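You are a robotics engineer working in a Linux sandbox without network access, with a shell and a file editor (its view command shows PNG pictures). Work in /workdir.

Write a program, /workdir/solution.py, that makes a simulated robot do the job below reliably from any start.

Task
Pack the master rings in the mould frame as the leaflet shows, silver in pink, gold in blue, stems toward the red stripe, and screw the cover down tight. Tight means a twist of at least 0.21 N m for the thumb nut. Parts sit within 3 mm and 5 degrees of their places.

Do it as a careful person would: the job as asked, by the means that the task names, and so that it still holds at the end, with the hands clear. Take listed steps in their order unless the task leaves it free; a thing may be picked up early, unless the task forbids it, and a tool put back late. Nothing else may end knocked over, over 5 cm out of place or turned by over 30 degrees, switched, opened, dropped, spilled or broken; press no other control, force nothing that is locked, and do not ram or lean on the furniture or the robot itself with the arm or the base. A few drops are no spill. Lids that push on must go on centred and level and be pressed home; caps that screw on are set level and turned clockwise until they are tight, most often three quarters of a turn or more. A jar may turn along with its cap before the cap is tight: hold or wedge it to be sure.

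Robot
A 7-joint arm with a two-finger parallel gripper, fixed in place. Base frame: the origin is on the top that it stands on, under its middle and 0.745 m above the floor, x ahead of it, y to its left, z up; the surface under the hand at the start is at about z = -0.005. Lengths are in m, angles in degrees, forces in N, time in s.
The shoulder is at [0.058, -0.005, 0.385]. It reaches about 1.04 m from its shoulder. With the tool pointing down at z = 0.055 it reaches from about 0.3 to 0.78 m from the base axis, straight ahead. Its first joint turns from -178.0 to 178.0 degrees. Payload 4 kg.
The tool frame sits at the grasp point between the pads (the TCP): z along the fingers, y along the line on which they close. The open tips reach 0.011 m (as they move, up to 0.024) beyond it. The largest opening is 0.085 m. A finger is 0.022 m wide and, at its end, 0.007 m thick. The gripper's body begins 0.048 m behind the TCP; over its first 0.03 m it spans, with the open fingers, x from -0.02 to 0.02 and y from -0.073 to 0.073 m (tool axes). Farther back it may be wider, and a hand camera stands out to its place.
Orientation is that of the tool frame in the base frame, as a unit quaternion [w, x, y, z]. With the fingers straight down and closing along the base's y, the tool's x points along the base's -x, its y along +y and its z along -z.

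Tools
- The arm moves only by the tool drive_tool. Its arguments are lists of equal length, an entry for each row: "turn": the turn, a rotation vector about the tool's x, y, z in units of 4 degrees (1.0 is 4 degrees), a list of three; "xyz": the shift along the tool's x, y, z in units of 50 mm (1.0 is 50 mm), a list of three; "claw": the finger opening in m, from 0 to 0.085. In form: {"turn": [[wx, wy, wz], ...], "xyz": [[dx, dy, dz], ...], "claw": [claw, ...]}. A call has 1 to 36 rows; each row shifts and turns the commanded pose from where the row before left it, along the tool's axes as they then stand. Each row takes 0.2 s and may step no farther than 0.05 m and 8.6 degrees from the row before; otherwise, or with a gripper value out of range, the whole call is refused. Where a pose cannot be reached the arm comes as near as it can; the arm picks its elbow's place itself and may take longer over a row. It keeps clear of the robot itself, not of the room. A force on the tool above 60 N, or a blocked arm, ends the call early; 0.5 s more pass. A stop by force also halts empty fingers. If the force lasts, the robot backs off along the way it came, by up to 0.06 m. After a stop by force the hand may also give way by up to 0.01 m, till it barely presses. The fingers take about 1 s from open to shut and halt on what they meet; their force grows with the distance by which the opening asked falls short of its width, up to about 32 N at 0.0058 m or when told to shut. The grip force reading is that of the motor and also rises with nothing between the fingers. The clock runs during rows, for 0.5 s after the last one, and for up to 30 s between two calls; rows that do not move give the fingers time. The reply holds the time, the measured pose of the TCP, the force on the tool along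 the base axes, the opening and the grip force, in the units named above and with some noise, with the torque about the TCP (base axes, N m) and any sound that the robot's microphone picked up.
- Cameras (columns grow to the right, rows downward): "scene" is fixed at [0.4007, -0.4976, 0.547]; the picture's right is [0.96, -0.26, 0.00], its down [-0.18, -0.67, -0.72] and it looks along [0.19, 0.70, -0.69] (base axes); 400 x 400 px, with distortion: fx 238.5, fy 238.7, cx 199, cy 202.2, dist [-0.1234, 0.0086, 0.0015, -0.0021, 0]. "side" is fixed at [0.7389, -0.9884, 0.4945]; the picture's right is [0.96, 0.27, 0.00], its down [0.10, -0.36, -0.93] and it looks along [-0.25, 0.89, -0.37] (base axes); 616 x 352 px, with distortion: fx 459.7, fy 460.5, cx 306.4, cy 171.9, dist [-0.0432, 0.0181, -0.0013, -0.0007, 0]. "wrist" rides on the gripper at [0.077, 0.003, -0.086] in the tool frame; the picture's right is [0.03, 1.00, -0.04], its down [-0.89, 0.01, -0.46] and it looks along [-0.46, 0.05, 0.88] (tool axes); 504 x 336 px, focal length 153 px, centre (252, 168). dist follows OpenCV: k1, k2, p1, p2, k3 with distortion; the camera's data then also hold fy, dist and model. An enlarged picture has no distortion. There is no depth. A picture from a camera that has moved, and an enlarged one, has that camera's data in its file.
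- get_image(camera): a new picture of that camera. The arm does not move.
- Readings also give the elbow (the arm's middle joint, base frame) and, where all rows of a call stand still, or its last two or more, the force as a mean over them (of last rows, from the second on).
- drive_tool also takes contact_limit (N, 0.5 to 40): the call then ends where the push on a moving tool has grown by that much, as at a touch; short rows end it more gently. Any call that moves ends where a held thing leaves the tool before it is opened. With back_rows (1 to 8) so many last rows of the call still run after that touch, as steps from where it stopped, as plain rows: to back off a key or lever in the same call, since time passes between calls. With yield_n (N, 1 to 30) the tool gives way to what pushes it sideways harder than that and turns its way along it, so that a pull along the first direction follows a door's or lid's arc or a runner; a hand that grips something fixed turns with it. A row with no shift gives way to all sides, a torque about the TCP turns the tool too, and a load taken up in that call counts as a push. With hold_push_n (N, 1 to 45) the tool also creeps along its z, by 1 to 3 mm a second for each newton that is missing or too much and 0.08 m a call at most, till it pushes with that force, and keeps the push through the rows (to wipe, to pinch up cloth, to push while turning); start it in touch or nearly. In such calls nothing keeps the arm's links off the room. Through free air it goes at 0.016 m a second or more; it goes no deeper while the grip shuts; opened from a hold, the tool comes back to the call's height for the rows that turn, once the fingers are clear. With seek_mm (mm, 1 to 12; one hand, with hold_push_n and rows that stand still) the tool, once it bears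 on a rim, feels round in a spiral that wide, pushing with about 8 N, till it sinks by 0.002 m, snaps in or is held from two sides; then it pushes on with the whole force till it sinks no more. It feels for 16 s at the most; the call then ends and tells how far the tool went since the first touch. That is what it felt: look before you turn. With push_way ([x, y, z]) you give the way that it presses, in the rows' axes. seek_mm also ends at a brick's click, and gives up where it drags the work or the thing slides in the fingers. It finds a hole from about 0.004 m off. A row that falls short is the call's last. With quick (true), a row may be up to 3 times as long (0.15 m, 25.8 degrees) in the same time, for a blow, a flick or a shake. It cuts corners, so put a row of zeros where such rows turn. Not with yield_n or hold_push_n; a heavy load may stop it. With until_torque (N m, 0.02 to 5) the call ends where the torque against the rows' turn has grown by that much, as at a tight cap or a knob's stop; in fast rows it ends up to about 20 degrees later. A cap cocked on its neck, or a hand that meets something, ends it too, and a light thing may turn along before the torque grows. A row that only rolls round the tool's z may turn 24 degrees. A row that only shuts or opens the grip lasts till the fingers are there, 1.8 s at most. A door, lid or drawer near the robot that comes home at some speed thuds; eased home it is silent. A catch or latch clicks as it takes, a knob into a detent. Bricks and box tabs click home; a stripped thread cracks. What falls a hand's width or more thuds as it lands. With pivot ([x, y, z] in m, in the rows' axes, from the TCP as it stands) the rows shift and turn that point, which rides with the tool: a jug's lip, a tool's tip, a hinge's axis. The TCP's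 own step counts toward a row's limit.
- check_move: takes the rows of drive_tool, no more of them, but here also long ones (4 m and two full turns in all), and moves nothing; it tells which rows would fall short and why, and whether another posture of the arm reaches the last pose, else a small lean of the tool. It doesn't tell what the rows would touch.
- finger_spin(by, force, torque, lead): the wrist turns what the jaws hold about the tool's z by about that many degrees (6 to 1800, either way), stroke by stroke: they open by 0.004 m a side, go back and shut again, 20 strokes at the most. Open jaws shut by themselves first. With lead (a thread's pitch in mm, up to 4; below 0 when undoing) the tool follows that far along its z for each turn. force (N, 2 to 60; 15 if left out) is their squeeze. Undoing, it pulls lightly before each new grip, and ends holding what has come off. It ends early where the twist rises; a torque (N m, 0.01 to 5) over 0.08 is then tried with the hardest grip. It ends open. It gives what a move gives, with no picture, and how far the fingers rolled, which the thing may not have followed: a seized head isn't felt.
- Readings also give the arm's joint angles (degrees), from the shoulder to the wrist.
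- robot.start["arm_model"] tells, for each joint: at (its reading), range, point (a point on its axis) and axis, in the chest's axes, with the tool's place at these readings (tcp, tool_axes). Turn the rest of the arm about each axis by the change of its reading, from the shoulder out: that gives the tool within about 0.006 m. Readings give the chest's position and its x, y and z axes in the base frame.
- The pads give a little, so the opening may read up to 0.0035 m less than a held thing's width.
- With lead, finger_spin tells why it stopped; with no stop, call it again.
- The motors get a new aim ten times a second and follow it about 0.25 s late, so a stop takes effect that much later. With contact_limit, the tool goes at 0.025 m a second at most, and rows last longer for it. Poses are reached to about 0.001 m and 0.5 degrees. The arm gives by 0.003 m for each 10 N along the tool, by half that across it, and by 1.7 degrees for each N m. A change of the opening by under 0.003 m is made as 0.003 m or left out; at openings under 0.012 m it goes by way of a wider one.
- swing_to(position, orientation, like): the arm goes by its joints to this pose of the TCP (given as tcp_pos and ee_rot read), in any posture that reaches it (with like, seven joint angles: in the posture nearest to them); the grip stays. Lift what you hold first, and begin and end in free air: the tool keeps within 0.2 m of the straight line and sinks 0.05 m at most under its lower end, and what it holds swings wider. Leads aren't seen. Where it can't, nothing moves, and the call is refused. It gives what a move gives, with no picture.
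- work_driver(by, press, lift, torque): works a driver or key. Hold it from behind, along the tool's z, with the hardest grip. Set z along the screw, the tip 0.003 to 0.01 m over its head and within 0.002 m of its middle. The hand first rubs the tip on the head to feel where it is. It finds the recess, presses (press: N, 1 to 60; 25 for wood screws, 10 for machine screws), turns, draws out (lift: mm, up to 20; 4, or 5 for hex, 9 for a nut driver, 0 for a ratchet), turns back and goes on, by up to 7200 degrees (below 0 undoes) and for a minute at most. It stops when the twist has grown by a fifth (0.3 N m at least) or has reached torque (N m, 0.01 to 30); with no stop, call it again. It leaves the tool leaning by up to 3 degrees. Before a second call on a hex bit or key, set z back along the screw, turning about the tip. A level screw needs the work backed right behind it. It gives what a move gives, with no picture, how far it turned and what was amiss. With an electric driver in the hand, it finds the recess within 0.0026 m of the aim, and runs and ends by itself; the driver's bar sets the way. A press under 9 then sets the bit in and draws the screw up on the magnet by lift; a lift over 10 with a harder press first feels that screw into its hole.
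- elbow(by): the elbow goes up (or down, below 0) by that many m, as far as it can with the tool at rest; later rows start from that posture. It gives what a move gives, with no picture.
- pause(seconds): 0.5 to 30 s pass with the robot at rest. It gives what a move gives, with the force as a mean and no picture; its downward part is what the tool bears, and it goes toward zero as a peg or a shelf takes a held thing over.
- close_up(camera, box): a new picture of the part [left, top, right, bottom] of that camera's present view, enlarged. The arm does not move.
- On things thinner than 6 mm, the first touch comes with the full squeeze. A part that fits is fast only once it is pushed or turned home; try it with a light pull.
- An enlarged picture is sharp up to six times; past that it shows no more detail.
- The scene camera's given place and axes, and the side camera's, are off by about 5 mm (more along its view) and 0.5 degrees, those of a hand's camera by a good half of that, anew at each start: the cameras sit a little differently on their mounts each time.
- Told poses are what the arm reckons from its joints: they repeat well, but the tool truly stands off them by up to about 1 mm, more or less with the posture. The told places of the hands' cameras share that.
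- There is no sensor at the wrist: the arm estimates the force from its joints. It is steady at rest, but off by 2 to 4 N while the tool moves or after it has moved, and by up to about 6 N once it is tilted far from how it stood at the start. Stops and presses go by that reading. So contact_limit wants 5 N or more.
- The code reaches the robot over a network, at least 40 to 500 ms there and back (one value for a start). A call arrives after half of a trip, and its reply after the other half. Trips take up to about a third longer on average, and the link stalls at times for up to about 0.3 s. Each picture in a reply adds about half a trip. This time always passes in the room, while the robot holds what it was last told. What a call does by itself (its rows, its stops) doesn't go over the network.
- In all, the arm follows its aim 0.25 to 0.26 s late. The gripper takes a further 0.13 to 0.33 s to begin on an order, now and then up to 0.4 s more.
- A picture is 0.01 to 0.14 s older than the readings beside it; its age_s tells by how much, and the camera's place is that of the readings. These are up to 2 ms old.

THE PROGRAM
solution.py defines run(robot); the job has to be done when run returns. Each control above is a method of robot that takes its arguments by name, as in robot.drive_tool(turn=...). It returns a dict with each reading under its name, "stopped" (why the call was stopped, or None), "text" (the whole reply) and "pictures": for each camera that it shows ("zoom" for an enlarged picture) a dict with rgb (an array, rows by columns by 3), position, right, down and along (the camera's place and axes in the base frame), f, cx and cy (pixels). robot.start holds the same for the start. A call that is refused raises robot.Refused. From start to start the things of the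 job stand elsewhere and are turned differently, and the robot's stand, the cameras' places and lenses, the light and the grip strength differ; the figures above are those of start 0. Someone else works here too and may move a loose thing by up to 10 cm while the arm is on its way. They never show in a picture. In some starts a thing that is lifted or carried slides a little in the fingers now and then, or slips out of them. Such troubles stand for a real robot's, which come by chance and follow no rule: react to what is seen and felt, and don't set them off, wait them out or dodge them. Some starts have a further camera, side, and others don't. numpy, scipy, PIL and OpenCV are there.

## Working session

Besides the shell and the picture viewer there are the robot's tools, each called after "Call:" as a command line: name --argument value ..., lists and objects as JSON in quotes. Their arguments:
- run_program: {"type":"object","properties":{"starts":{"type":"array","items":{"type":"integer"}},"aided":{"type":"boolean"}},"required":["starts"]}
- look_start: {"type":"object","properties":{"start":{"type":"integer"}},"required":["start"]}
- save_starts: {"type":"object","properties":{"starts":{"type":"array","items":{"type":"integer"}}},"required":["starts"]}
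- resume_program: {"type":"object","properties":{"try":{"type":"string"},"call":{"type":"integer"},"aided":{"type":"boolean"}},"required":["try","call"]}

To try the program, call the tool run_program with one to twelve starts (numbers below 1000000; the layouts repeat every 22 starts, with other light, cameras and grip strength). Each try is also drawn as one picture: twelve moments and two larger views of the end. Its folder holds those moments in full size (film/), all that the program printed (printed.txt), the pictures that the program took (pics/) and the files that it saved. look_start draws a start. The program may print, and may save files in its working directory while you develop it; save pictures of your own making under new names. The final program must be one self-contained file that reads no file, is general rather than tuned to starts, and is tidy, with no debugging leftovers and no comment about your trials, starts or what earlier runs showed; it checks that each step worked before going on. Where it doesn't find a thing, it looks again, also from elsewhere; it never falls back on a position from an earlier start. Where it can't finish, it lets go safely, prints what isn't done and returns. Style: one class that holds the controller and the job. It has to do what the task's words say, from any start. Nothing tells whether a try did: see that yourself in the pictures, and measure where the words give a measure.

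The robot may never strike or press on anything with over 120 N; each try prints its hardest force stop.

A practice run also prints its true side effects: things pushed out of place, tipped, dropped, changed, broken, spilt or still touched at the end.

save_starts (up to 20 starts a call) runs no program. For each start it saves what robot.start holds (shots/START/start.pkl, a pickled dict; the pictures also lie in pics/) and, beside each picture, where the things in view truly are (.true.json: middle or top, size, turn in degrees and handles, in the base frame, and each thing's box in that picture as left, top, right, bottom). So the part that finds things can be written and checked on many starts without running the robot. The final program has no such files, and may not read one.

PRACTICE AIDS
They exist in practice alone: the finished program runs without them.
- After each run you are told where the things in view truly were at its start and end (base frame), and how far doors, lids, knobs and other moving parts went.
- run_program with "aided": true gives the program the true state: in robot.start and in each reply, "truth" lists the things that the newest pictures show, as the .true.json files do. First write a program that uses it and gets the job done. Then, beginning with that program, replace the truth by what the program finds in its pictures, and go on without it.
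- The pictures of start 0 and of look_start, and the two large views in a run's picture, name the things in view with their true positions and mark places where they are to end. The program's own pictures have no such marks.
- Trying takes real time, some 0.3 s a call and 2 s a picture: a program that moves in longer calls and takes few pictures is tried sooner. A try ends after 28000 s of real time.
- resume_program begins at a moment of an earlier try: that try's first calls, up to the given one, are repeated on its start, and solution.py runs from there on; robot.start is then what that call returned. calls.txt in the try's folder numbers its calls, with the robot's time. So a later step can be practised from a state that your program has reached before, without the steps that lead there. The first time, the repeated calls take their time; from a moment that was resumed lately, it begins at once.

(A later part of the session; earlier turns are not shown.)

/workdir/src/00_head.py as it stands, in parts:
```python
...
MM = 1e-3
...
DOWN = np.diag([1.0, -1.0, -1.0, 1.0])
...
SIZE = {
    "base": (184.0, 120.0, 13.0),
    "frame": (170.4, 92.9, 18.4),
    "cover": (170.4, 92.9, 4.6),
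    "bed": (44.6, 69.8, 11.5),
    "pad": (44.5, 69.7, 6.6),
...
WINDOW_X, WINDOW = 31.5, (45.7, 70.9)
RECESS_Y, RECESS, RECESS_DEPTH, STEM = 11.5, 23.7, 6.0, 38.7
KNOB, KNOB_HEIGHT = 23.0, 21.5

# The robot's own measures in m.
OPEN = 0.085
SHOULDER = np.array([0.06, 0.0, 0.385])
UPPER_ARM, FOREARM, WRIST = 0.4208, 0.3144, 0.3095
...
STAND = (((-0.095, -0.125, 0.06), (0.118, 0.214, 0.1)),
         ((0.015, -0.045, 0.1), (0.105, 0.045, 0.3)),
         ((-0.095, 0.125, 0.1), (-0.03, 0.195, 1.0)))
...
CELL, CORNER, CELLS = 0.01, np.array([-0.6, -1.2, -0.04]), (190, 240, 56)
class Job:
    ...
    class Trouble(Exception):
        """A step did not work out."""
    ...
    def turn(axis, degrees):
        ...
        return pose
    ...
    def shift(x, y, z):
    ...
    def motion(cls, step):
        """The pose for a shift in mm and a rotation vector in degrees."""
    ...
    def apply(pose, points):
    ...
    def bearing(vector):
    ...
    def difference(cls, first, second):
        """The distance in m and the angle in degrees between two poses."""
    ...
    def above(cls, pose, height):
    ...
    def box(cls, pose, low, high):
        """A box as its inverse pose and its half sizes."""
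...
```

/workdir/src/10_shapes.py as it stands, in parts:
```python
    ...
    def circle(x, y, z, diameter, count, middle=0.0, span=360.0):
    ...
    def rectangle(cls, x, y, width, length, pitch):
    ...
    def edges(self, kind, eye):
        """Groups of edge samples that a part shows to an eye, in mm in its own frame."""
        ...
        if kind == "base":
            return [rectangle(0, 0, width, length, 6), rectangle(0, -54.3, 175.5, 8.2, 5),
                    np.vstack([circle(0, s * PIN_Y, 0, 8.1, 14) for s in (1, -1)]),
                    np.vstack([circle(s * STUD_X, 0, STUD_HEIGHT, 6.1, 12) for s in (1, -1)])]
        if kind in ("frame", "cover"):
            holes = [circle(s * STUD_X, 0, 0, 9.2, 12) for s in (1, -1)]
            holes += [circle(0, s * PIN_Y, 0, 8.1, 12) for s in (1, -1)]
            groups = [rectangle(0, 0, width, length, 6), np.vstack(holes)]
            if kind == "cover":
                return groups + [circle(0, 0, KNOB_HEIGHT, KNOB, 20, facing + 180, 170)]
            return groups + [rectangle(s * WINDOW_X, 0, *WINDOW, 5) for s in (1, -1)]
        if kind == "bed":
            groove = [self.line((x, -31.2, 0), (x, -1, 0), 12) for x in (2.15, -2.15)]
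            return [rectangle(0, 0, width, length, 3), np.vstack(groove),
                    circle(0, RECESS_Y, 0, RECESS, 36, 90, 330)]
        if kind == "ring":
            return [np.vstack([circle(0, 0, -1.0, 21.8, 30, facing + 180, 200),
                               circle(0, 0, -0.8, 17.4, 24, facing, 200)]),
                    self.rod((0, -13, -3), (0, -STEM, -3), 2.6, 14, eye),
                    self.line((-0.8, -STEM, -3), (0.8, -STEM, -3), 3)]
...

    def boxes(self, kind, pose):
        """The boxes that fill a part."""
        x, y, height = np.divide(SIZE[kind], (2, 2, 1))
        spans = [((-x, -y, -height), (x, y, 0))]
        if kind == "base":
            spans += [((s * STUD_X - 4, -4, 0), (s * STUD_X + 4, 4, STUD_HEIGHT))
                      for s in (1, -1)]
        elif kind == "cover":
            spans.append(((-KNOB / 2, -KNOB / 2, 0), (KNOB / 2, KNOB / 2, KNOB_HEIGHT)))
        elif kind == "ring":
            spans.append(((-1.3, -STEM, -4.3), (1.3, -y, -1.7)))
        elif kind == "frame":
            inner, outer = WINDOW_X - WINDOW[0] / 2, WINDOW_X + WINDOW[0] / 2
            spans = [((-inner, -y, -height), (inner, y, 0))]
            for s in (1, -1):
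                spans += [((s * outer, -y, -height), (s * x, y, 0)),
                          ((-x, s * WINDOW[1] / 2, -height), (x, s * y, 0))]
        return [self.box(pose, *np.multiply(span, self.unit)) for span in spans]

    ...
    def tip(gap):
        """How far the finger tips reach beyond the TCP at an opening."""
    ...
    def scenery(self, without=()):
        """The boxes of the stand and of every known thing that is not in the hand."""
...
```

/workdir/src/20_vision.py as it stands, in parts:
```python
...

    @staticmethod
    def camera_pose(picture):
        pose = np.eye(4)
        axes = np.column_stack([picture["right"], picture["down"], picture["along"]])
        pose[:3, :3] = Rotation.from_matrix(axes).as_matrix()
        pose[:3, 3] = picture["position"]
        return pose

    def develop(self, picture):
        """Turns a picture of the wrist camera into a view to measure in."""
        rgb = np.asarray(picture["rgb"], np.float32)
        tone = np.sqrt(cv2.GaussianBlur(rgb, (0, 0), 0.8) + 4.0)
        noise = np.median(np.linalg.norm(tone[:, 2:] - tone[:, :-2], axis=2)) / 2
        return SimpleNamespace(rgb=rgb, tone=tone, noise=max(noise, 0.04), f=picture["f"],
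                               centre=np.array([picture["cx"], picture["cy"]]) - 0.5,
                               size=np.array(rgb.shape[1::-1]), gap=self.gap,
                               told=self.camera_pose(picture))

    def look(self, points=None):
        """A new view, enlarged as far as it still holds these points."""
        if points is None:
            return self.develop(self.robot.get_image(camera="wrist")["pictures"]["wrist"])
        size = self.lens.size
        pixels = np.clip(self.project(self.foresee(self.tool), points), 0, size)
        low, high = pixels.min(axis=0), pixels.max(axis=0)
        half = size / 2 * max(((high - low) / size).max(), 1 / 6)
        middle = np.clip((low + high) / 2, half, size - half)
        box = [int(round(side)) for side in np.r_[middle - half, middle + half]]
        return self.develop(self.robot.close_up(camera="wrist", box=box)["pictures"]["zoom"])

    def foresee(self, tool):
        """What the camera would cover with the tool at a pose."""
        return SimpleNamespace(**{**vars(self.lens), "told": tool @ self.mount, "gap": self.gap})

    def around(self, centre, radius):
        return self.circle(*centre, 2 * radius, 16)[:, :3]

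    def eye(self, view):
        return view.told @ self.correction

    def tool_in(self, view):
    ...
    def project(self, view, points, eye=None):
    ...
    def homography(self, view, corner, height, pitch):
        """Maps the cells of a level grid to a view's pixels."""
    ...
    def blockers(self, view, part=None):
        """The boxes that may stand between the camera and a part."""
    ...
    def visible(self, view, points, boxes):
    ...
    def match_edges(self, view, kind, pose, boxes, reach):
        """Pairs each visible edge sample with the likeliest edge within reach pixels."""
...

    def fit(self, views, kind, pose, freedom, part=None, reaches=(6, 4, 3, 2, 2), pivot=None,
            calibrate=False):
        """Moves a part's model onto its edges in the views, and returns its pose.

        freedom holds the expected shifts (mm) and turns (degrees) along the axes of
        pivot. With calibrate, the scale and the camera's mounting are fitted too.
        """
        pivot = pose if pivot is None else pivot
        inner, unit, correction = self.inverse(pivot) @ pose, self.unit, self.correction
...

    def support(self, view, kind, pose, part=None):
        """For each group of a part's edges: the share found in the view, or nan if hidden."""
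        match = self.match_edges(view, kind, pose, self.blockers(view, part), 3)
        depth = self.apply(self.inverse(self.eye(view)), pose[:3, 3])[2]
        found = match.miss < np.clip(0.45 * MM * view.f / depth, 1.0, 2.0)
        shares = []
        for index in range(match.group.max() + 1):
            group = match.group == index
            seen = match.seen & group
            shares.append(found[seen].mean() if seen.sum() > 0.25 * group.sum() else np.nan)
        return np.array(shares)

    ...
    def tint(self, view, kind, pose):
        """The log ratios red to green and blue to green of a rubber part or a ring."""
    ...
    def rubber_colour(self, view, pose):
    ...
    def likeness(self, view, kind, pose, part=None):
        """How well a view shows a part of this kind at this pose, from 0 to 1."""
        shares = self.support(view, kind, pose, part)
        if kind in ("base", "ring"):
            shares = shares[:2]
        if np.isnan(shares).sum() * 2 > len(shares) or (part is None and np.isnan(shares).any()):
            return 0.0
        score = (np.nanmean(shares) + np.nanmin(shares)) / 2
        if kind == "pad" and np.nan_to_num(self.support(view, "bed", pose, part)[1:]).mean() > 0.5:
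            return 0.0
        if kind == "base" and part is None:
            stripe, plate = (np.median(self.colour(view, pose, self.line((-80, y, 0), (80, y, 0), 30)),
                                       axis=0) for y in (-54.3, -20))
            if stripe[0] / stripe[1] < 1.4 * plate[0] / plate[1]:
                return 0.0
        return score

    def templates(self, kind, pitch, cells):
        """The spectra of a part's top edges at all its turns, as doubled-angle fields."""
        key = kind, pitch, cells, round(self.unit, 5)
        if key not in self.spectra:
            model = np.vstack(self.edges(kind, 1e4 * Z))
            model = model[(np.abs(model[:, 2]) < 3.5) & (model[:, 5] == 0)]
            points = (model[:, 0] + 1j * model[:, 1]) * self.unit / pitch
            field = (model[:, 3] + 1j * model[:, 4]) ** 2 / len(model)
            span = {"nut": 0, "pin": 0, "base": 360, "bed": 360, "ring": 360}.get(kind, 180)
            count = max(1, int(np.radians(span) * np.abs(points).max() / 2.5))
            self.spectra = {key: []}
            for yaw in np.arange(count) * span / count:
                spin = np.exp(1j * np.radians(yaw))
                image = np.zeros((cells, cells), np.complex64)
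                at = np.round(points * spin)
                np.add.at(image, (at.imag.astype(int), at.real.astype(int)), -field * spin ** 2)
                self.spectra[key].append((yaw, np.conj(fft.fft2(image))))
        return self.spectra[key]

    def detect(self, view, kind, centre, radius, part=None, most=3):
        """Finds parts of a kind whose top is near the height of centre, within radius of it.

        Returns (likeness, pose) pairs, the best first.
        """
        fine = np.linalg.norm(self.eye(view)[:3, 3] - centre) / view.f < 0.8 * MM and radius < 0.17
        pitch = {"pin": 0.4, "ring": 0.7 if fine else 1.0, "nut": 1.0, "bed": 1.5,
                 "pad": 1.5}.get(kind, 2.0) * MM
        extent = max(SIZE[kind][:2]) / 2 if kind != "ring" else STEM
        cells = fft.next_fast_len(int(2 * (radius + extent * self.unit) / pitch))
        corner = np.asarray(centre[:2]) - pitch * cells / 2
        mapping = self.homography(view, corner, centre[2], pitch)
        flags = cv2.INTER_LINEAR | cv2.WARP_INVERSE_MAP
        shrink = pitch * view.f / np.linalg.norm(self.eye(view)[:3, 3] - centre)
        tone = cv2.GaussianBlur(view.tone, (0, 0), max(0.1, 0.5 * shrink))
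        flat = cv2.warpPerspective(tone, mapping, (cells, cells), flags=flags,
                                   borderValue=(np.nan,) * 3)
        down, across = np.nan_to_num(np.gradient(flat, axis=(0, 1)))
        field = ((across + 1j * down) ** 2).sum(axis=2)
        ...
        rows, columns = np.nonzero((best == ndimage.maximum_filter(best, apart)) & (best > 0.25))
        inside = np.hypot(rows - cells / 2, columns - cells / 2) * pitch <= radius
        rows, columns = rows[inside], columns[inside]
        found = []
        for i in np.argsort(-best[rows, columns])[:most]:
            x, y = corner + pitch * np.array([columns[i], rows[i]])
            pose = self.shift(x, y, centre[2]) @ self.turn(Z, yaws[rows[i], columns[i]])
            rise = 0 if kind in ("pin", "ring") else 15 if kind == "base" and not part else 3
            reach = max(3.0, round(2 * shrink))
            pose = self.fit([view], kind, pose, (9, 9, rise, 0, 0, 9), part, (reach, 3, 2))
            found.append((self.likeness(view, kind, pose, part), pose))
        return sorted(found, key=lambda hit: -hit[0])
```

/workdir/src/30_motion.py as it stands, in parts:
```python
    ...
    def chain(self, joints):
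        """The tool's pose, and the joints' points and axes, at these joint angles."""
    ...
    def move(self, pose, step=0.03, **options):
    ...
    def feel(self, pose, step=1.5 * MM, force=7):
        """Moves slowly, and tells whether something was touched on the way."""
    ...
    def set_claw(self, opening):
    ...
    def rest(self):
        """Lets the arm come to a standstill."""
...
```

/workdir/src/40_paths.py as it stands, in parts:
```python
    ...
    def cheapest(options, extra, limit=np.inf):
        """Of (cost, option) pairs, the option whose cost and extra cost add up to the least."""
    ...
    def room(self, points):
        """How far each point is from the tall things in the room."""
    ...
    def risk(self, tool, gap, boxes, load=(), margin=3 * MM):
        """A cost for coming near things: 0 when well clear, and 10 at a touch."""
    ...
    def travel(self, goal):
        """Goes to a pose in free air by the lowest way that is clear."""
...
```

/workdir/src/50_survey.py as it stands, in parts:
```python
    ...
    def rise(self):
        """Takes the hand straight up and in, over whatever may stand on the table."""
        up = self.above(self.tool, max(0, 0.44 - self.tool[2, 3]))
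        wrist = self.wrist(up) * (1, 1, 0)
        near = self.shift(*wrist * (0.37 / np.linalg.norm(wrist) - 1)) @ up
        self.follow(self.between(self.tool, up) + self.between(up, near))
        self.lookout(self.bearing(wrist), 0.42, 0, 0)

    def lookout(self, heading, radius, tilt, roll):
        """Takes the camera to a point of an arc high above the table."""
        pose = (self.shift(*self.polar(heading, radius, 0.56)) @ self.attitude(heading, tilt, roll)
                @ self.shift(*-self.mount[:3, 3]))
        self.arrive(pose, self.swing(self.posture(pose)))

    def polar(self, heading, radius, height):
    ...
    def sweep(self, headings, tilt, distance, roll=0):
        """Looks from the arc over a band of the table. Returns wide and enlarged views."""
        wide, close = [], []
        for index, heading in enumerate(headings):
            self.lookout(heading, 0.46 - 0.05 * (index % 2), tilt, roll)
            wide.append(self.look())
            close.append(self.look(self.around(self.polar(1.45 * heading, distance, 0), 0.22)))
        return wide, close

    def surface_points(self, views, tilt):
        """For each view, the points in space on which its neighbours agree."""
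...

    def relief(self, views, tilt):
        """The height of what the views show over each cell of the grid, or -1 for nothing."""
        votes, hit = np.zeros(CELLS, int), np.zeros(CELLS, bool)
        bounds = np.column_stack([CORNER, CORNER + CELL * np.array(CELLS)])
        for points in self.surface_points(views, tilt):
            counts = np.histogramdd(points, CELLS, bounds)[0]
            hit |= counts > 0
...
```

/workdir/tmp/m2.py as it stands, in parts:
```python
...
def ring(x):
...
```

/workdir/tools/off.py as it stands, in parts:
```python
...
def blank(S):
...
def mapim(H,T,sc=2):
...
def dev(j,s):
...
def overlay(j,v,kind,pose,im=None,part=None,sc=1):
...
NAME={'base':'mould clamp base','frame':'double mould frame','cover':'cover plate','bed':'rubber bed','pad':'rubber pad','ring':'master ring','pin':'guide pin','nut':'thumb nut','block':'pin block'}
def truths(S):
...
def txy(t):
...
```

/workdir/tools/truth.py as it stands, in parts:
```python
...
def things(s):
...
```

View /workdir/tmp/a.png

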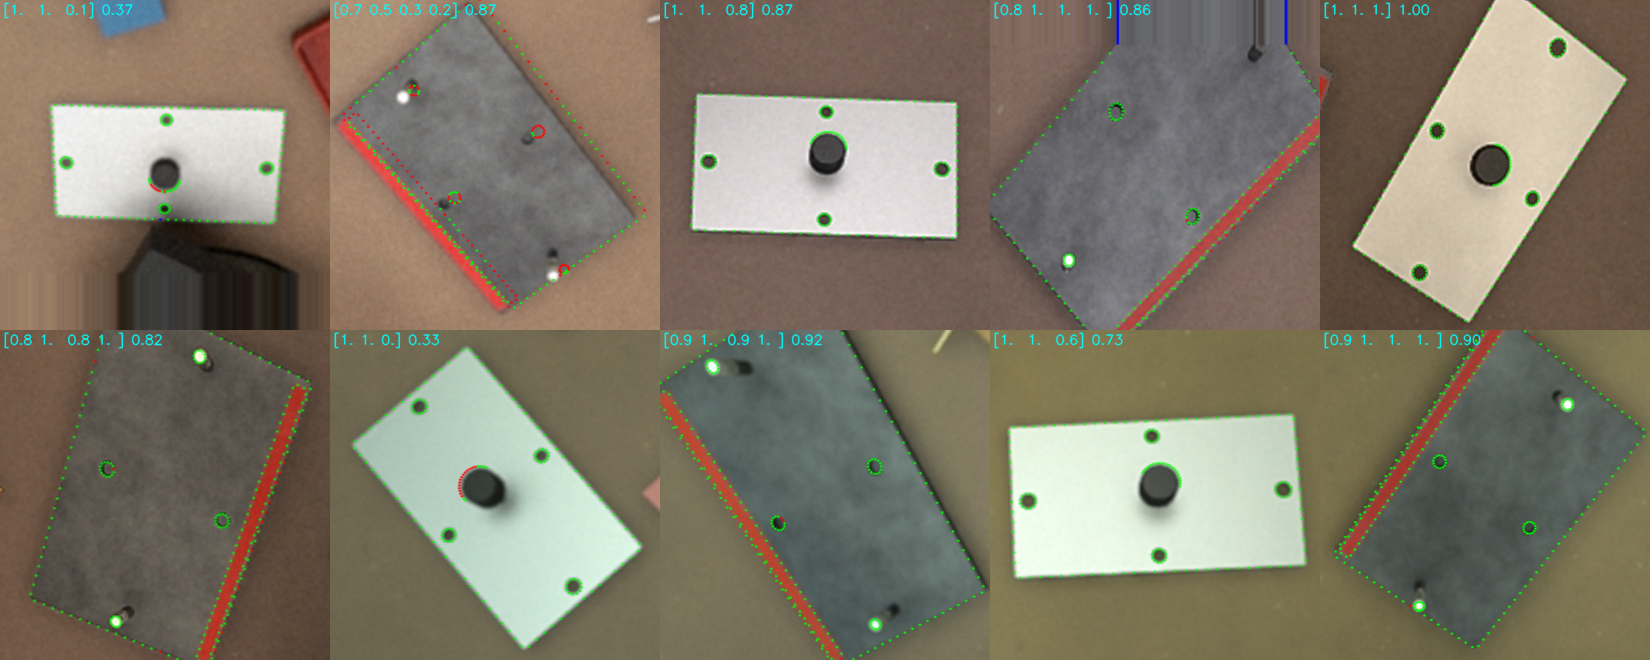

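```bash
cd /workdir && python3 - <<'E'
s=open('src/10_shapes.py').read()
s=s.replace('''            if kind == "cover":
                return groups + [circle(0, 0, KNOB_HEIGHT, KNOB, 20, facing + 180, 170)]
            return groups + [rectangle(s * WINDOW_X, 0, *WINDOW, 5) for s in (1, -1)]
''','''            windows = [rectangle(s * WINDOW_X, 0, *WINDOW, 5) for s in (1, -1)]
            return groups + windows if kind == "frame" else groups
''')
s=s.replace('''    def boxes(self, kind, pose):''','''    def extent(self, kind):
        """How far a part reaches from its origin, seen from above."""
        width, length, _ = SIZE[kind]
        return self.unit * {"ring": STEM, "pin": width / 2,
                            "nut": width / 2}.get(kind, np.hypot(width, length) / 2)

    def boxes(self, kind, pose):''')
open('src/10_shapes.py','w').write(s.rstrip('\n')+'\n\n')

s=open('src/20_vision.py').read()
a=s.index('    def fit('); b=s.index('    def support')
s=s[:a]+'''    def fit(self, sightings, kind, freedom, part=None, reaches=(4, 3, 2, 2), pose=None,
            pivot=None, calibrate=False):
        """Moves a part's model onto its edges in some views, and returns its pose.

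        sightings are pairs of a view and the pose that the part seems to have in it.
        freedom holds the expected shifts (mm) and turns (degrees) from pose, along the
        axes of pivot. With calibrate, the scale and the camera's mounting are fitted too.
        """
        views = [view for view, _ in sightings]
        pose = sightings[-1][1] if pose is None else pose
        pivot = pose if pivot is None else pivot
        inner, unit, correction = self.inverse(pivot) @ pose, self.unit, self.correction
        spread = np.r_[freedom, np.multiply((0.05, 4, 4, 4, 0.5, 0.5, 0.5), calibrate)]
        free = np.flatnonzero(spread)
        boxes = [self.blockers(view, part) for view in views]

        def unpack(state):
            return (pivot @ self.motion(state[:6]) @ inner, unit * (1 + state[6]),
                    correction @ self.motion(state[7:]))

        def misses(state, matches):
            place, scale, mounting = unpack(state)
            return np.concatenate([
                ((self.project(view, self.apply(place, match.model * scale), view.told @ mounting)
                  - match.target) * match.normal).sum(axis=1)
                for view, match in zip(views, matches)])

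        def improve(state, matches, tolerance):
            trust = np.concatenate([match.weight for match in matches])
            error = misses(state, matches)
            slopes = np.column_stack([
                (misses(state + 1e-3 * spread * (np.arange(13) == i), matches) - error) / 1e-3
                for i in free])
            for _ in range(4):
                weighted = slopes.T * trust / (1 + (error / tolerance) ** 2)
                step = -np.linalg.solve(weighted @ slopes + np.eye(len(free)),
                                        weighted @ error + state[free] / spread[free])
                state[free] += step * spread[free]
                error = error + slopes @ step

        found = np.zeros(13)
        if len(views) > 1:
            own = [self.match_edges(view, kind, seeming, blocking, 2)
                   for (view, seeming), blocking in zip(sightings, boxes)]
            for pixels in (100, 10, 2):
                improve(found, own, pixels)
        for reach in reaches:
            pose, self.unit, self.correction = unpack(found)
            improve(found, [self.match_edges(view, kind, pose, blocking, reach)
                            for view, blocking in zip(views, boxes)], 0.3 * reach)
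        pose, self.unit, self.correction = unpack(found)
        return pose

'''+s[b:]
s=s.replace('''        if kind == "base" and part is None:
''','''        if kind == "cover" and np.nan_to_num(self.support(view, "frame", pose, part)[2:]).mean() > 0.5:
            return 0.0
        if kind == "pad" and self.rubber_colour(view, pose) is None:
            return 0.0
        if kind == "base" and part is None:
''')
s=s.replace('''                 "pad": 1.5}.get(kind, 2.0) * MM
        extent = max(SIZE[kind][:2]) / 2 if kind != "ring" else STEM
        cells = fft.next_fast_len(int(2 * (radius + extent * self.unit) / pitch))
''','''                 "pad": 1.5, "base": 2.0 if part else 3.0}.get(kind, 2.0) * MM
        cells = fft.next_fast_len(int(2 * (radius + self.extent(kind)) / pitch))
''')
s=s.replace('''            reach = max(3.0, round(2 * shrink))
            pose = self.fit([view], kind, pose, (9, 9, rise, 0, 0, 9), part, (reach, 3, 2))
''','''            freedom = (9, 9, rise, 0, 0, 0 if kind in ROUND else 9)
            pose = self.fit([(view, pose)], kind, freedom, part, (max(3, round(2 * shrink)), 3, 2))
''')
s=s.replace('''span = {"nut": 0, "pin": 0, "base": 360, "bed": 360, "ring": 360}.get(kind, 180)''','''span = 0 if kind in ROUND else 360 if kind in KEYED else 180''')
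open('src/20_vision.py','w').write(s)

s=open('src/00_head.py').read()
s=s.replace('''KNOB, KNOB_HEIGHT = 23.0, 21.5
''','''KNOB, KNOB_HEIGHT = 23.0, 21.5
ROUND, KEYED = ("pin", "nut"), ("base", "bed", "ring")
# How high the tops of the parts that wait on rests are over the table.
RAISED = {"pad": 19.0, "ring": 26.0, "pin": 42.0}
''')
open('src/00_head.py','w').write(s)

s=open('src/50_survey.py').read()
s=s.replace('''    def lookout(self, heading, radius, tilt, roll):''','''    def lookout(self, heading, radius, height, tilt, roll):''').replace("self.polar(heading, radius, 0.56)","self.polar(heading, radius, height)").replace("0.42, 0, 0)","0.42, 0.56, 0, 0)")
s=s.replace("self.lookout(heading, 0.46 - 0.05 * (index % 2), tilt, roll)","self.lookout(heading, *((0.48, 0.56), (0.45, 0.53))[index % 2], tilt, roll)")
s+='''    @staticmethod
    def grid():
        """The middles of the cells of the room's plan."""
        return CORNER[:2] + CELL * (np.moveaxis(np.indices(CELLS[:2]), 0, -1) + 0.5)

    def footprint(self, boxes):
        """How far each cell of the room's plan lies outside the boxes, seen from above."""
        least = np.full(CELLS[:2], np.inf)
        for inverse, half in boxes:
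            level = np.full(CELLS[:2], self.inverse(inverse)[2, 3])
            beyond = np.abs(self.apply(inverse, np.dstack([self.grid(), level]))) - half
            least = np.minimum(least, np.linalg.norm(np.maximum(beyond, 0), axis=2))
        return least

    def map_room(self):
        """Works out the distance to all that stands on the table and is not the job's own."""
        stand, *_ = boxes = self.scenery()
        own = (self.footprint(boxes) < 0.025) & (self.heights < self.table + 0.075)
        self.heights[own | (self.footprint([stand]) < 0.05)] = -1
        seen = self.heights > -1
        outline = cv2.convexHull(np.argwhere(seen.T).astype(np.int32))
        inside = ndimage.maximum_filter(cv2.fillConvexPoly(seen.astype(np.uint8), outline, 1), 3)
        nearest = tuple(ndimage.distance_transform_edt(~seen, return_indices=True)[1])
        # A bare wall shows no depth: expect one behind the outermost raised things.
        wall = ((inside == 0) & (ndimage.maximum_filter(self.heights, 7)[nearest] > 0.03)
                & (np.linalg.norm(self.grid() - SHOULDER[:2], axis=2) > 0.57))
        tall = np.where(self.heights > self.table + 0.025, self.heights, -1)
        tall = np.where(wall, 1.0, ndimage.grey_closing(tall, 3))
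        levels = CORNER[2] + CELL * np.arange(CELLS[2])
        self.field = ndimage.distance_transform_edt(tall[..., None] < levels, CELL)

    def survey(self, roll=0):
        """Looks over the whole table, and maps the room the first time."""
        self.rise()
        near, near_close = self.sweep(np.linspace(68, -65, 10), 0, 0.33, roll)
        far, far_close = self.sweep(np.linspace(-65, 68, 14), 36, 0.73, roll)
        if self.heights is None:
            self.heights = np.maximum(self.relief(near, 0), self.relief(far, 36))
            self.map_room()
        return near_close + far_close

    def level(self, kind):
        """The height at which the top of a waiting part is expected."""
        return self.table + RAISED.get(kind, SIZE[kind][2]) * self.unit

    def candidates(self, kind, views, height):
        """The poses at which views seem to show a kind of part, the likeliest first."""
        hits = []
        for view in views:
            middle = np.linalg.solve(self.homography(view, (0, 0), height, 1), [*view.size / 2, 1])
            hits += self.detect(view, kind, np.r_[middle[:2] / middle[2], height], 0.3, most=4)
        groups = []
        for score, pose in sorted(hits, key=lambda hit: -hit[0]):
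            if score < 0.5 or self.room(pose[None, :3, 3])[0] < 0.008:
                continue
            for scores, first in groups:
                if self.difference(first, pose)[0] < 0.015 + 0.2 * self.extent(kind):
                    scores.append(score)
                    break
            else:
                groups.append(([score], pose))
        groups.sort(key=lambda group: -np.dot((group[0] + [0.4, 0.4])[:3], (2, 1, 1)))
        return [pose for _, pose in groups if np.linalg.norm(pose[:2, 3] - SHOULDER[:2]) < 1.0]

'''
open('src/50_survey.py','w').write(s)
E
cat > src/60_finding.py <<'E'
    # ------------------------------------------------------------- finding

    def vantage(self, part, attitudes=None, unlike=(), distance=0.2):
        """A tool pose from which a part is seen well, and differently than from other poses."""
        target, boxes, load = part.pose[:3, 3], self.scenery(), self.load()
        if attitudes is None:
            attitudes = [self.attitude(self.bearing(target - SHOULDER), tilt, roll)
                         for tilt in (-15, 0, 15, 30, 45, 60) for roll in range(-135, 136, 45)]
        others = [target - (tool @ self.mount)[:3, 3] for tool in unlike]
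        rays = itertools.product((0.1, -0.2, -0.45), (0, 0.45, -0.45), (1,))
        options = []
        for attitude, ray, times in itertools.product(attitudes, rays, (1, 1.3, 1.7, 2.2)):
            sight, tool = attitude[:3, :3] @ ray / np.linalg.norm(ray), attitude.copy()
            tool[:3, 3] = target - sight * distance * times - attitude[:3, :3] @ self.mount[:3, 3]
            apart = [np.linalg.norm(sight - other / np.linalg.norm(other)) for other in others]
            options.append((2 * times + 8 * (1 + sight[2]) + self.difference(self.tool, tool)[1] / 150
                            + sum(20 * max(0, 0.42 - angle) for angle in apart), tool))

        def drawbacks(tool):
            strain = self.strain(tool)
            if np.isinf(strain):
                return strain
            view = self.foresee(tool)
            eye = self.eye(view)[:3, 3]
            model = np.vstack(self.edges(part.kind, self.apply(self.inverse(part.pose), eye)))
            seen = self.visible(view, self.apply(part.pose, model[:, :3] * self.unit),
                                self.blockers(view, part))
            screened = self.room(np.linspace(eye, target, 30)[:-3]).min() < 0.015
            return (strain + 8 * (1 - seen.mean()) + 5 * screened
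                    + 3 * self.risk(tool, self.gap, boxes, [load], 20 * MM))

        tool = self.cheapest(options, drawbacks, 30)
        if tool is None:
            raise self.Trouble(f"the {part.kind} cannot be looked at")
        return tool

    def sight(self, part, radius):
        """Looks for a part within radius of its pose. Returns a view and a pose, or None."""
        centre, kind = part.pose[:3, 3], part.kind
        view = self.look(self.around(centre, radius + self.extent(kind)))
        freedom = (3, 3, 1, 0, 0, 0 if kind in ROUND else 3)
        near = self.fit([(view, part.pose)], kind, freedom, part, (6, 4, 3, 2))
        hits = [(self.likeness(view, kind, near, part) + 0.03, near)]
        if hits[0][0] < 0.9:
            hits += self.detect(view, kind, centre, radius, part, most=5)
        for score, pose in sorted(hits, key=lambda hit: -hit[0]):
            colour = self.rubber_colour(view, pose) if kind in ("bed", "pad") else part.colour
            if score > 0.6 and part.colour in (None, colour) and not self.taken(part, view, pose):
                part.colour = colour
                if kind not in KEYED and pose[:3, 0] @ part.pose[:3, 0] < 0:
                    pose = pose @ self.turn(Z, 180)
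                return view, pose
        return None

    def taken(self, part, view, pose):
        """Whether what a view shows at a pose is a known twin of the part."""
        eye = self.eye(view)[:3, 3]
        ray = (pose[:3, 3] - eye) / np.linalg.norm(pose[:3, 3] - eye)
        return any(other is not part and other.kind == part.kind
                   and np.linalg.norm(np.cross(other.pose[:3, 3] - eye, ray)) < 0.012
                   for other in self.parts)

    def relocate(self, part, pose):
        """Notes a part's new pose; what sits on the base goes along with it."""
        if part is self.base:
            for other in self.parts:
                if other.seat is not None and other is not part:
                    other.pose = pose @ self.inverse(part.pose) @ other.pose
        part.pose = pose

    def measure(self, part, sightings, tilt=0):
        freedom = (9, 9, 9, tilt, tilt, 0 if part.kind in ROUND else 9)
        self.relocate(part, self.fit(sightings, part.kind, freedom, part))
        return min(self.likeness(view, part.kind, part.pose, part) for view, _ in sightings)

    def inspect(self, part, radius):
        """Looks at a part from two sides and measures it. Tells whether it is there."""
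        sightings, tools = [], []
        while len(sightings) < 2 and len(tools) < 2 + len(sightings):
            tools.append(self.vantage(part, None, tools, max(0.2, 2 * (radius + self.extent(part.kind)))))
            self.travel(tools[-1])
            sighting = self.sight(part, radius)
            if sighting:
                sightings.append(sighting)
                self.relocate(part, sighting[1])
                radius = 0.02
        if len(sightings) < 2 or self.measure(part, sightings) < 0.55:
            return False
        if part.kind == "ring":
            part.warmth = np.mean([self.tint(view, "ring", part.pose) @ (1, -1) for view, _ in sightings])
        bottom = part.pose[2, 3] - SIZE[part.kind][2] * self.unit - self.table
        return part is self.base or -3 * MM < bottom < 0.06

    @staticmethod
    def new_part(kind, pose):
        return SimpleNamespace(kind=kind, pose=pose, colour=None, seat=None, warmth=0.0)

    def find_base(self, views):
        """Finds the base, and measures the parts' scale and the camera's mounting on it."""
        for pose in self.candidates("base", views, self.level("base"))[:3]:
            base, sightings = self.new_part("base", pose), []
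            heading = self.bearing(pose[:3, 3] - SHOULDER)
            for roll, distance in ((0, 0.42), (-120, 0.24), (-40, 0.2), (40, 0.3), (120, 0.2)):
                attitudes = [self.attitude(heading, tilt, roll) for tilt in (0, 10)]
                self.travel(self.vantage(base, attitudes, distance=distance))
                view = self.look(self.around(base.pose[:3, 3], 0.125 if sightings else 0.2))
                hits = [hit for rise in (-0.035, 0, 0.035) for hit in self.detect(
                    view, "base", base.pose[:3, 3] + Z * rise * distance, 0.12)]
                score, seeming = max(hits, key=lambda hit: hit[0], default=(0, None))
                if score > 0.6:
                    if np.linalg.norm((seeming - base.pose)[:2, 3]) > 0.025:
                        sightings = []
                    sightings.append((view, seeming))
                    base.pose = self.above(seeming, pose[2, 3] - seeming[2, 3])
            if len(sightings) > 3 and self.calibrate(base, sightings):
                base.seat, self.base = np.eye(4), base
                self.parts.append(base)
                return True
            self.unit, self.correction = MM, np.eye(4)
        return False

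    def calibrate(self, base, sightings):
        def agreed():
            return min(self.likeness(view, "base", base.pose) for view, _ in sightings) > 0.6

        base.pose = self.fit(sightings, "base", (20, 20, 20, 0, 0, 9), calibrate=True)
        if not agreed():
            return False
        sightings = [(view, base.pose) for view, _ in sightings]
        felt = self.above(base.pose, self.probe(base.pose, 12 * MM))
        base.pose = self.fit(sightings, "base", (9, 9, 0, 0, 0, 9), pose=felt, calibrate=True)
        self.table = base.pose[2, 3] - SIZE["base"][2] * self.unit
        return agreed()

    def probe(self, pose, margin, force=6):
        """Presses the shut fingers on a face, and returns how far above pose they met it."""
        gap, boxes = self.claw, self.scenery()[:len(STAND)]
        tools = [self.above(pose @ self.turn(Z, yaw) @ DOWN, self.tip(0)) for yaw in (0, 90, 180, 270)]
        tool = self.cheapest([(self.difference(self.tool, tool)[1] / 200, tool) for tool in tools],
                             lambda tool: self.strain(tool) + self.risk(tool, 0, boxes))
        if tool is None:
            raise self.Trouble("the base is out of reach")
        self.travel(self.above(tool, 0.06))
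        self.set_claw(0)
        self.feel(self.above(tool, margin), 5 * MM, 12)
        self.feel(self.above(tool, -margin), 1 * MM, force)
        self.rest()
        height = self.tool[2, 3] - tool[2, 3]
        self.move(self.above(tool, 0.06))
        self.set_claw(gap)
        return height

    def gather(self, kind, poses, count, radius=0.03):
        """Inspects poses until there are count parts of a kind. Tells whether there are."""
        for pose in poses:
            if len(self.every(kind)) == count:
                break
            part = self.new_part(kind, pose)
            try:
                if self.inspect(part, radius):
                    self.parts.append(part)
            except self.Trouble:
                continue
        return len(self.every(kind)) == count

    def every(self, kind):
        return [part for part in self.parts if part.kind == kind]

    def take_stock(self):
        """Finds the base and all the parts, looking again from elsewhere for any that lack."""
        wanted = {"frame": 1, "cover": 1, "nut": 2, "bed": 2, "pad": 2, "ring": 2, "block": 1}
        for roll in (0, 25, -25):
            views = self.survey(roll)
            if self.base is None and not self.find_base(views):
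                continue
            for kind, count in wanted.items():
                if len(self.every(kind)) < count:
                    poses = self.candidates(kind, views, self.level(kind))[:count + 3]
                    self.gather(kind, poses, count)
            for block in self.every("block"):
                middle = self.shift(*block.pose[:2, 3], self.level("pin"))
                self.gather("pin", [middle] * 3, 2, self.extent("block"))
            lacking = [kind for kind, count in {**wanted, "pin": 2}.items()
                       if len(self.every(kind)) < count]
            if not lacking:
                break
        else:
            raise self.Trouble("not found: " + ", ".join(lacking if self.base else ["base"]))
        silver, gold = sorted(self.every("ring"), key=lambda ring: ring.warmth)
        silver.colour, gold.colour = "silver", "gold"
        for part in self.every("ring") + self.every("pad"):
            x, y, height = np.divide(SIZE[part.kind], (2, 2, 1)) * self.unit
            self.rests.append(self.box(part.pose, (-x, -y, self.table - part.pose[2, 3]), (x, y, -height)))
        self.map_room()

E
cat > tmp/t1.py <<'E'
import sys; sys.path.insert(0,'/workdir/tools')
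from off import *
from multiprocessing import Pool
import os
cv2.setNumThreads(1)
def one(n):
    S=pickle.load(open(f'/workdir/data/survey{n}.pkl','rb'))[:48]; j=blank(S); T=truths(S)
    f=f'/workdir/data/H{n}.npy'
    if not os.path.exists(f):
        W=[dev(j,s) for s in S if s['tag']=='wide']; np.save(f,np.maximum(j.relief(W[:10],0),j.relief(W[10:],36)))
    j.heights=np.load(f); j.map_room()
    V=[dev(j,s) for s in S if s['tag']=='zoom']; out=f'{n}'; t0=time.time()
    for kind in ('base','frame','cover','bed','pad','ring','nut','block'):
        if kind!='base': j.unit=T[0]['size'][0]/184; j.table=T[0]['foot_top_z'][0]
        tr=[txy(t) for t in T if t['name']==NAME[kind]]
        out+=f' | {kind} '+''.join(str(int(np.argmin(d))) if len(d) and min(d)<.02 else '-' for p in j.candidates(kind,V,j.level(kind)) for d in [[np.linalg.norm(p[:2,3]-t) for t in tr]])
    return out+f' {time.time()-t0:.0f}s', mapim(np.where(j.field[...,0]==0,(j.field==0).sum(2)*.01-.04,-1),T)[:320]
with Pool(2) as p:
    R=p.map(one,[int(a) for a in sys.argv[1:]],1)
for o,_ in R: print(o)
grid([r[1] for r in R],3,'/workdir/tmp/a.png',.7)
E
python3 tmp/t1.py 125 126 133 137 138
```

```text
125 | base -- | frame  | cover 0 | bed  | pad  | ring -- | nut - | block -------------------- 30s
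126 | base 0 | frame 0 | cover  | bed 01 | pad ---01- | ring ------ | nut 10-- | block -------------------- 28s
133 | base 0--- | frame 0 | cover  | bed 01 | pad -0-1 | ring ------ | nut 0-- | block --------------------------------- 26s
137 | base 0-- | frame 0 | cover  | bed 0 | pad -01 | ring --- | nut 01- | block 0-------------------------- 28s
138 | base 0 | frame 0 | cover  | bed 0 | pad -0-- | ring -------- | nut - | block ----------------- 28s
```

View /workdir/tmp/a.png

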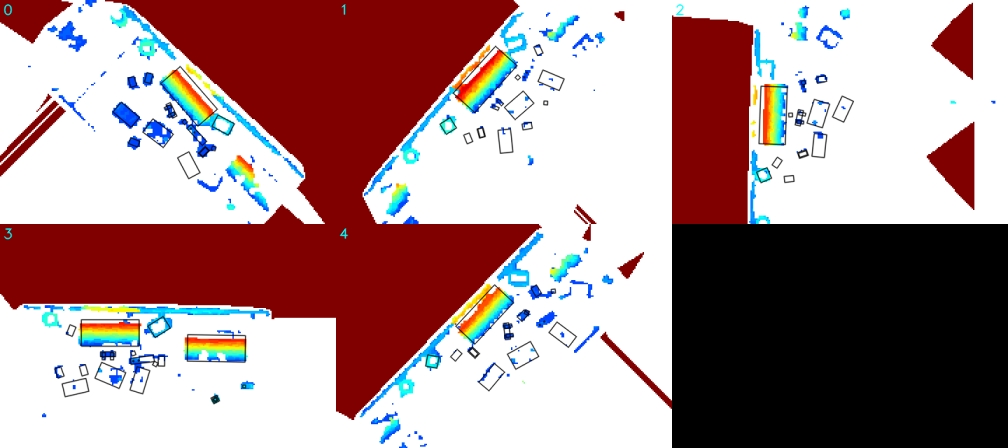

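```bash
cd /workdir && python3 - <<'E'
s=open('src/50_survey.py').read()
s=s.replace('''    def map_room(self):
        """Works out the distance to all that stands on the table and is not the job's own."""''','''    def map_room(self, height):
        """Works out the distance to all that is over this high and is not the job's own."""''').replace("self.table + 0.025, self.heights","self.table + height, self.heights")
a=s.index('    def survey('); b=s.index('    def level')
s=s[:a]+'''    def survey(self, roll):
        """Looks over the whole table. Returns the wide views by sweeps, and enlarged views."""
        self.rise()
        near, near_close = self.sweep(np.linspace(68, -65, 10), 0, 0.33, roll)
        far, far_close = self.sweep(np.linspace(-65, 68, 14), 36, 0.73, roll)
        return [(near, 0), (far, 36)], near_close + far_close

'''+s[b:]
s=s.replace('''    def relief(self, views, tilt):
        """The height of what the views show''','''    def relief(self, sweeps):
        """The height of what the sweeps show''').replace("for points in self.surface_points(views, tilt):","for points in itertools.chain(*(self.surface_points(*sweep) for sweep in sweeps)):")
open('src/50_survey.py','w').write(s)
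s=open('src/60_finding.py').read()
s=s.replace('''            views = self.survey(roll)
            if self.base is None and not self.find_base(views):
                continue
''','''            sweeps, views = self.survey(roll)
            if self.base is None:
                self.heights = self.relief(sweeps)
                self.map_room(0.08)
                if not self.find_base(views):
                    continue
                self.heights = self.relief(sweeps)
''').replace("        self.map_room()\n","        self.map_room(0.03)\n")
s=s.replace('''            return (strain + 8 * (1 - seen.mean()) + 5 * screened
''','''            low = max(0, self.table + 0.1 - tool[2, 3])
            return (strain + 8 * (1 - seen.mean()) + 5 * screened + 500 * low
''')
open('src/60_finding.py','w').write(s)
E
sed -i 's/np.maximum(j.relief(W\[:10\],0),j.relief(W\[10:\],36))/j.relief([(W[:10],0),(W[10:],36)])/; s/j.map_room()/j.map_room(.08)/' tmp/t1.py; rm data/H*.npy; python3 tmp/t1.py 125 126 133 137 138
```

```text
125 | base 0-- | frame 0 | cover 0- | bed 10- | pad 01 | ring 10------- | nut 01-- | block 0--------------------------- 30s
126 | base 0 | frame 0 | cover 0 | bed 01- | pad ---01- | ring 01------- | nut 10---- | block ----------------------------- 29s
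133 | base 0--- | frame 0 | cover 0 | bed 01-- | pad -0-1 | ring 01------- | nut 01--- | block ----------------------------------------- 26s
137 | base 0-- | frame 0 | cover 0 | bed 0 | pad -01 | ring 10--- | nut 0-1--- | block 0------------------------------------ 29s
138 | base 0 | frame 0 | cover 0 | bed 01- | pad -01-- | ring 10---------- | nut 10---- | block ----------------------------- 28s
```

```bash
cd /workdir && python3 - <<'E'
s=open('src/50_survey.py').read()
s=s.replace('''            close.append(self.look(self.around(self.polar(1.45 * heading, distance, 0), 0.22)))
''','''            for toward in (heading, 1.45 * heading) if abs(heading) > 45 else (heading,):
                close.append(self.look(self.around(self.polar(toward, distance, 0), 0.22)))
''')
open('src/50_survey.py','w').write(s)
import sys; sys.path.insert(0,'tools')
from off import *
ims=[];lab=[]
for n in (126,133,137,138):
    S=pickle.load(open(f'data/survey{n}.pkl','rb'))[:48]; j=blank(S); T=truths(S); j.unit=T[0]['size'][0]/184; j.table=T[0]['foot_top_z'][0]
    j.heights=np.load(f'data/H{n}.npy'); j.map_room(.08)
    V=[dev(j,s) for s in S if s['tag']=='zoom']
    for kind,k in (('pad',5),('block',3)):
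      for P in (j.candidates(kind,V,j.level(kind))*2)[:k]:
        v=max(V,key=lambda v:j.likeness(v,kind,P)); im=overlay(j,v,kind,P,sc=1)
        ims.append(cv2.getRectSubPix(im,(180,150),tuple(j.project(v,P[:3,3])))); lab.append(str(j.tint(v,'pad',P).round(2))+' %.2f'%j.likeness(v,kind,P))
grid(ims,8,'tmp/a.png',1,lab)
E
```

```text
(no output)
```

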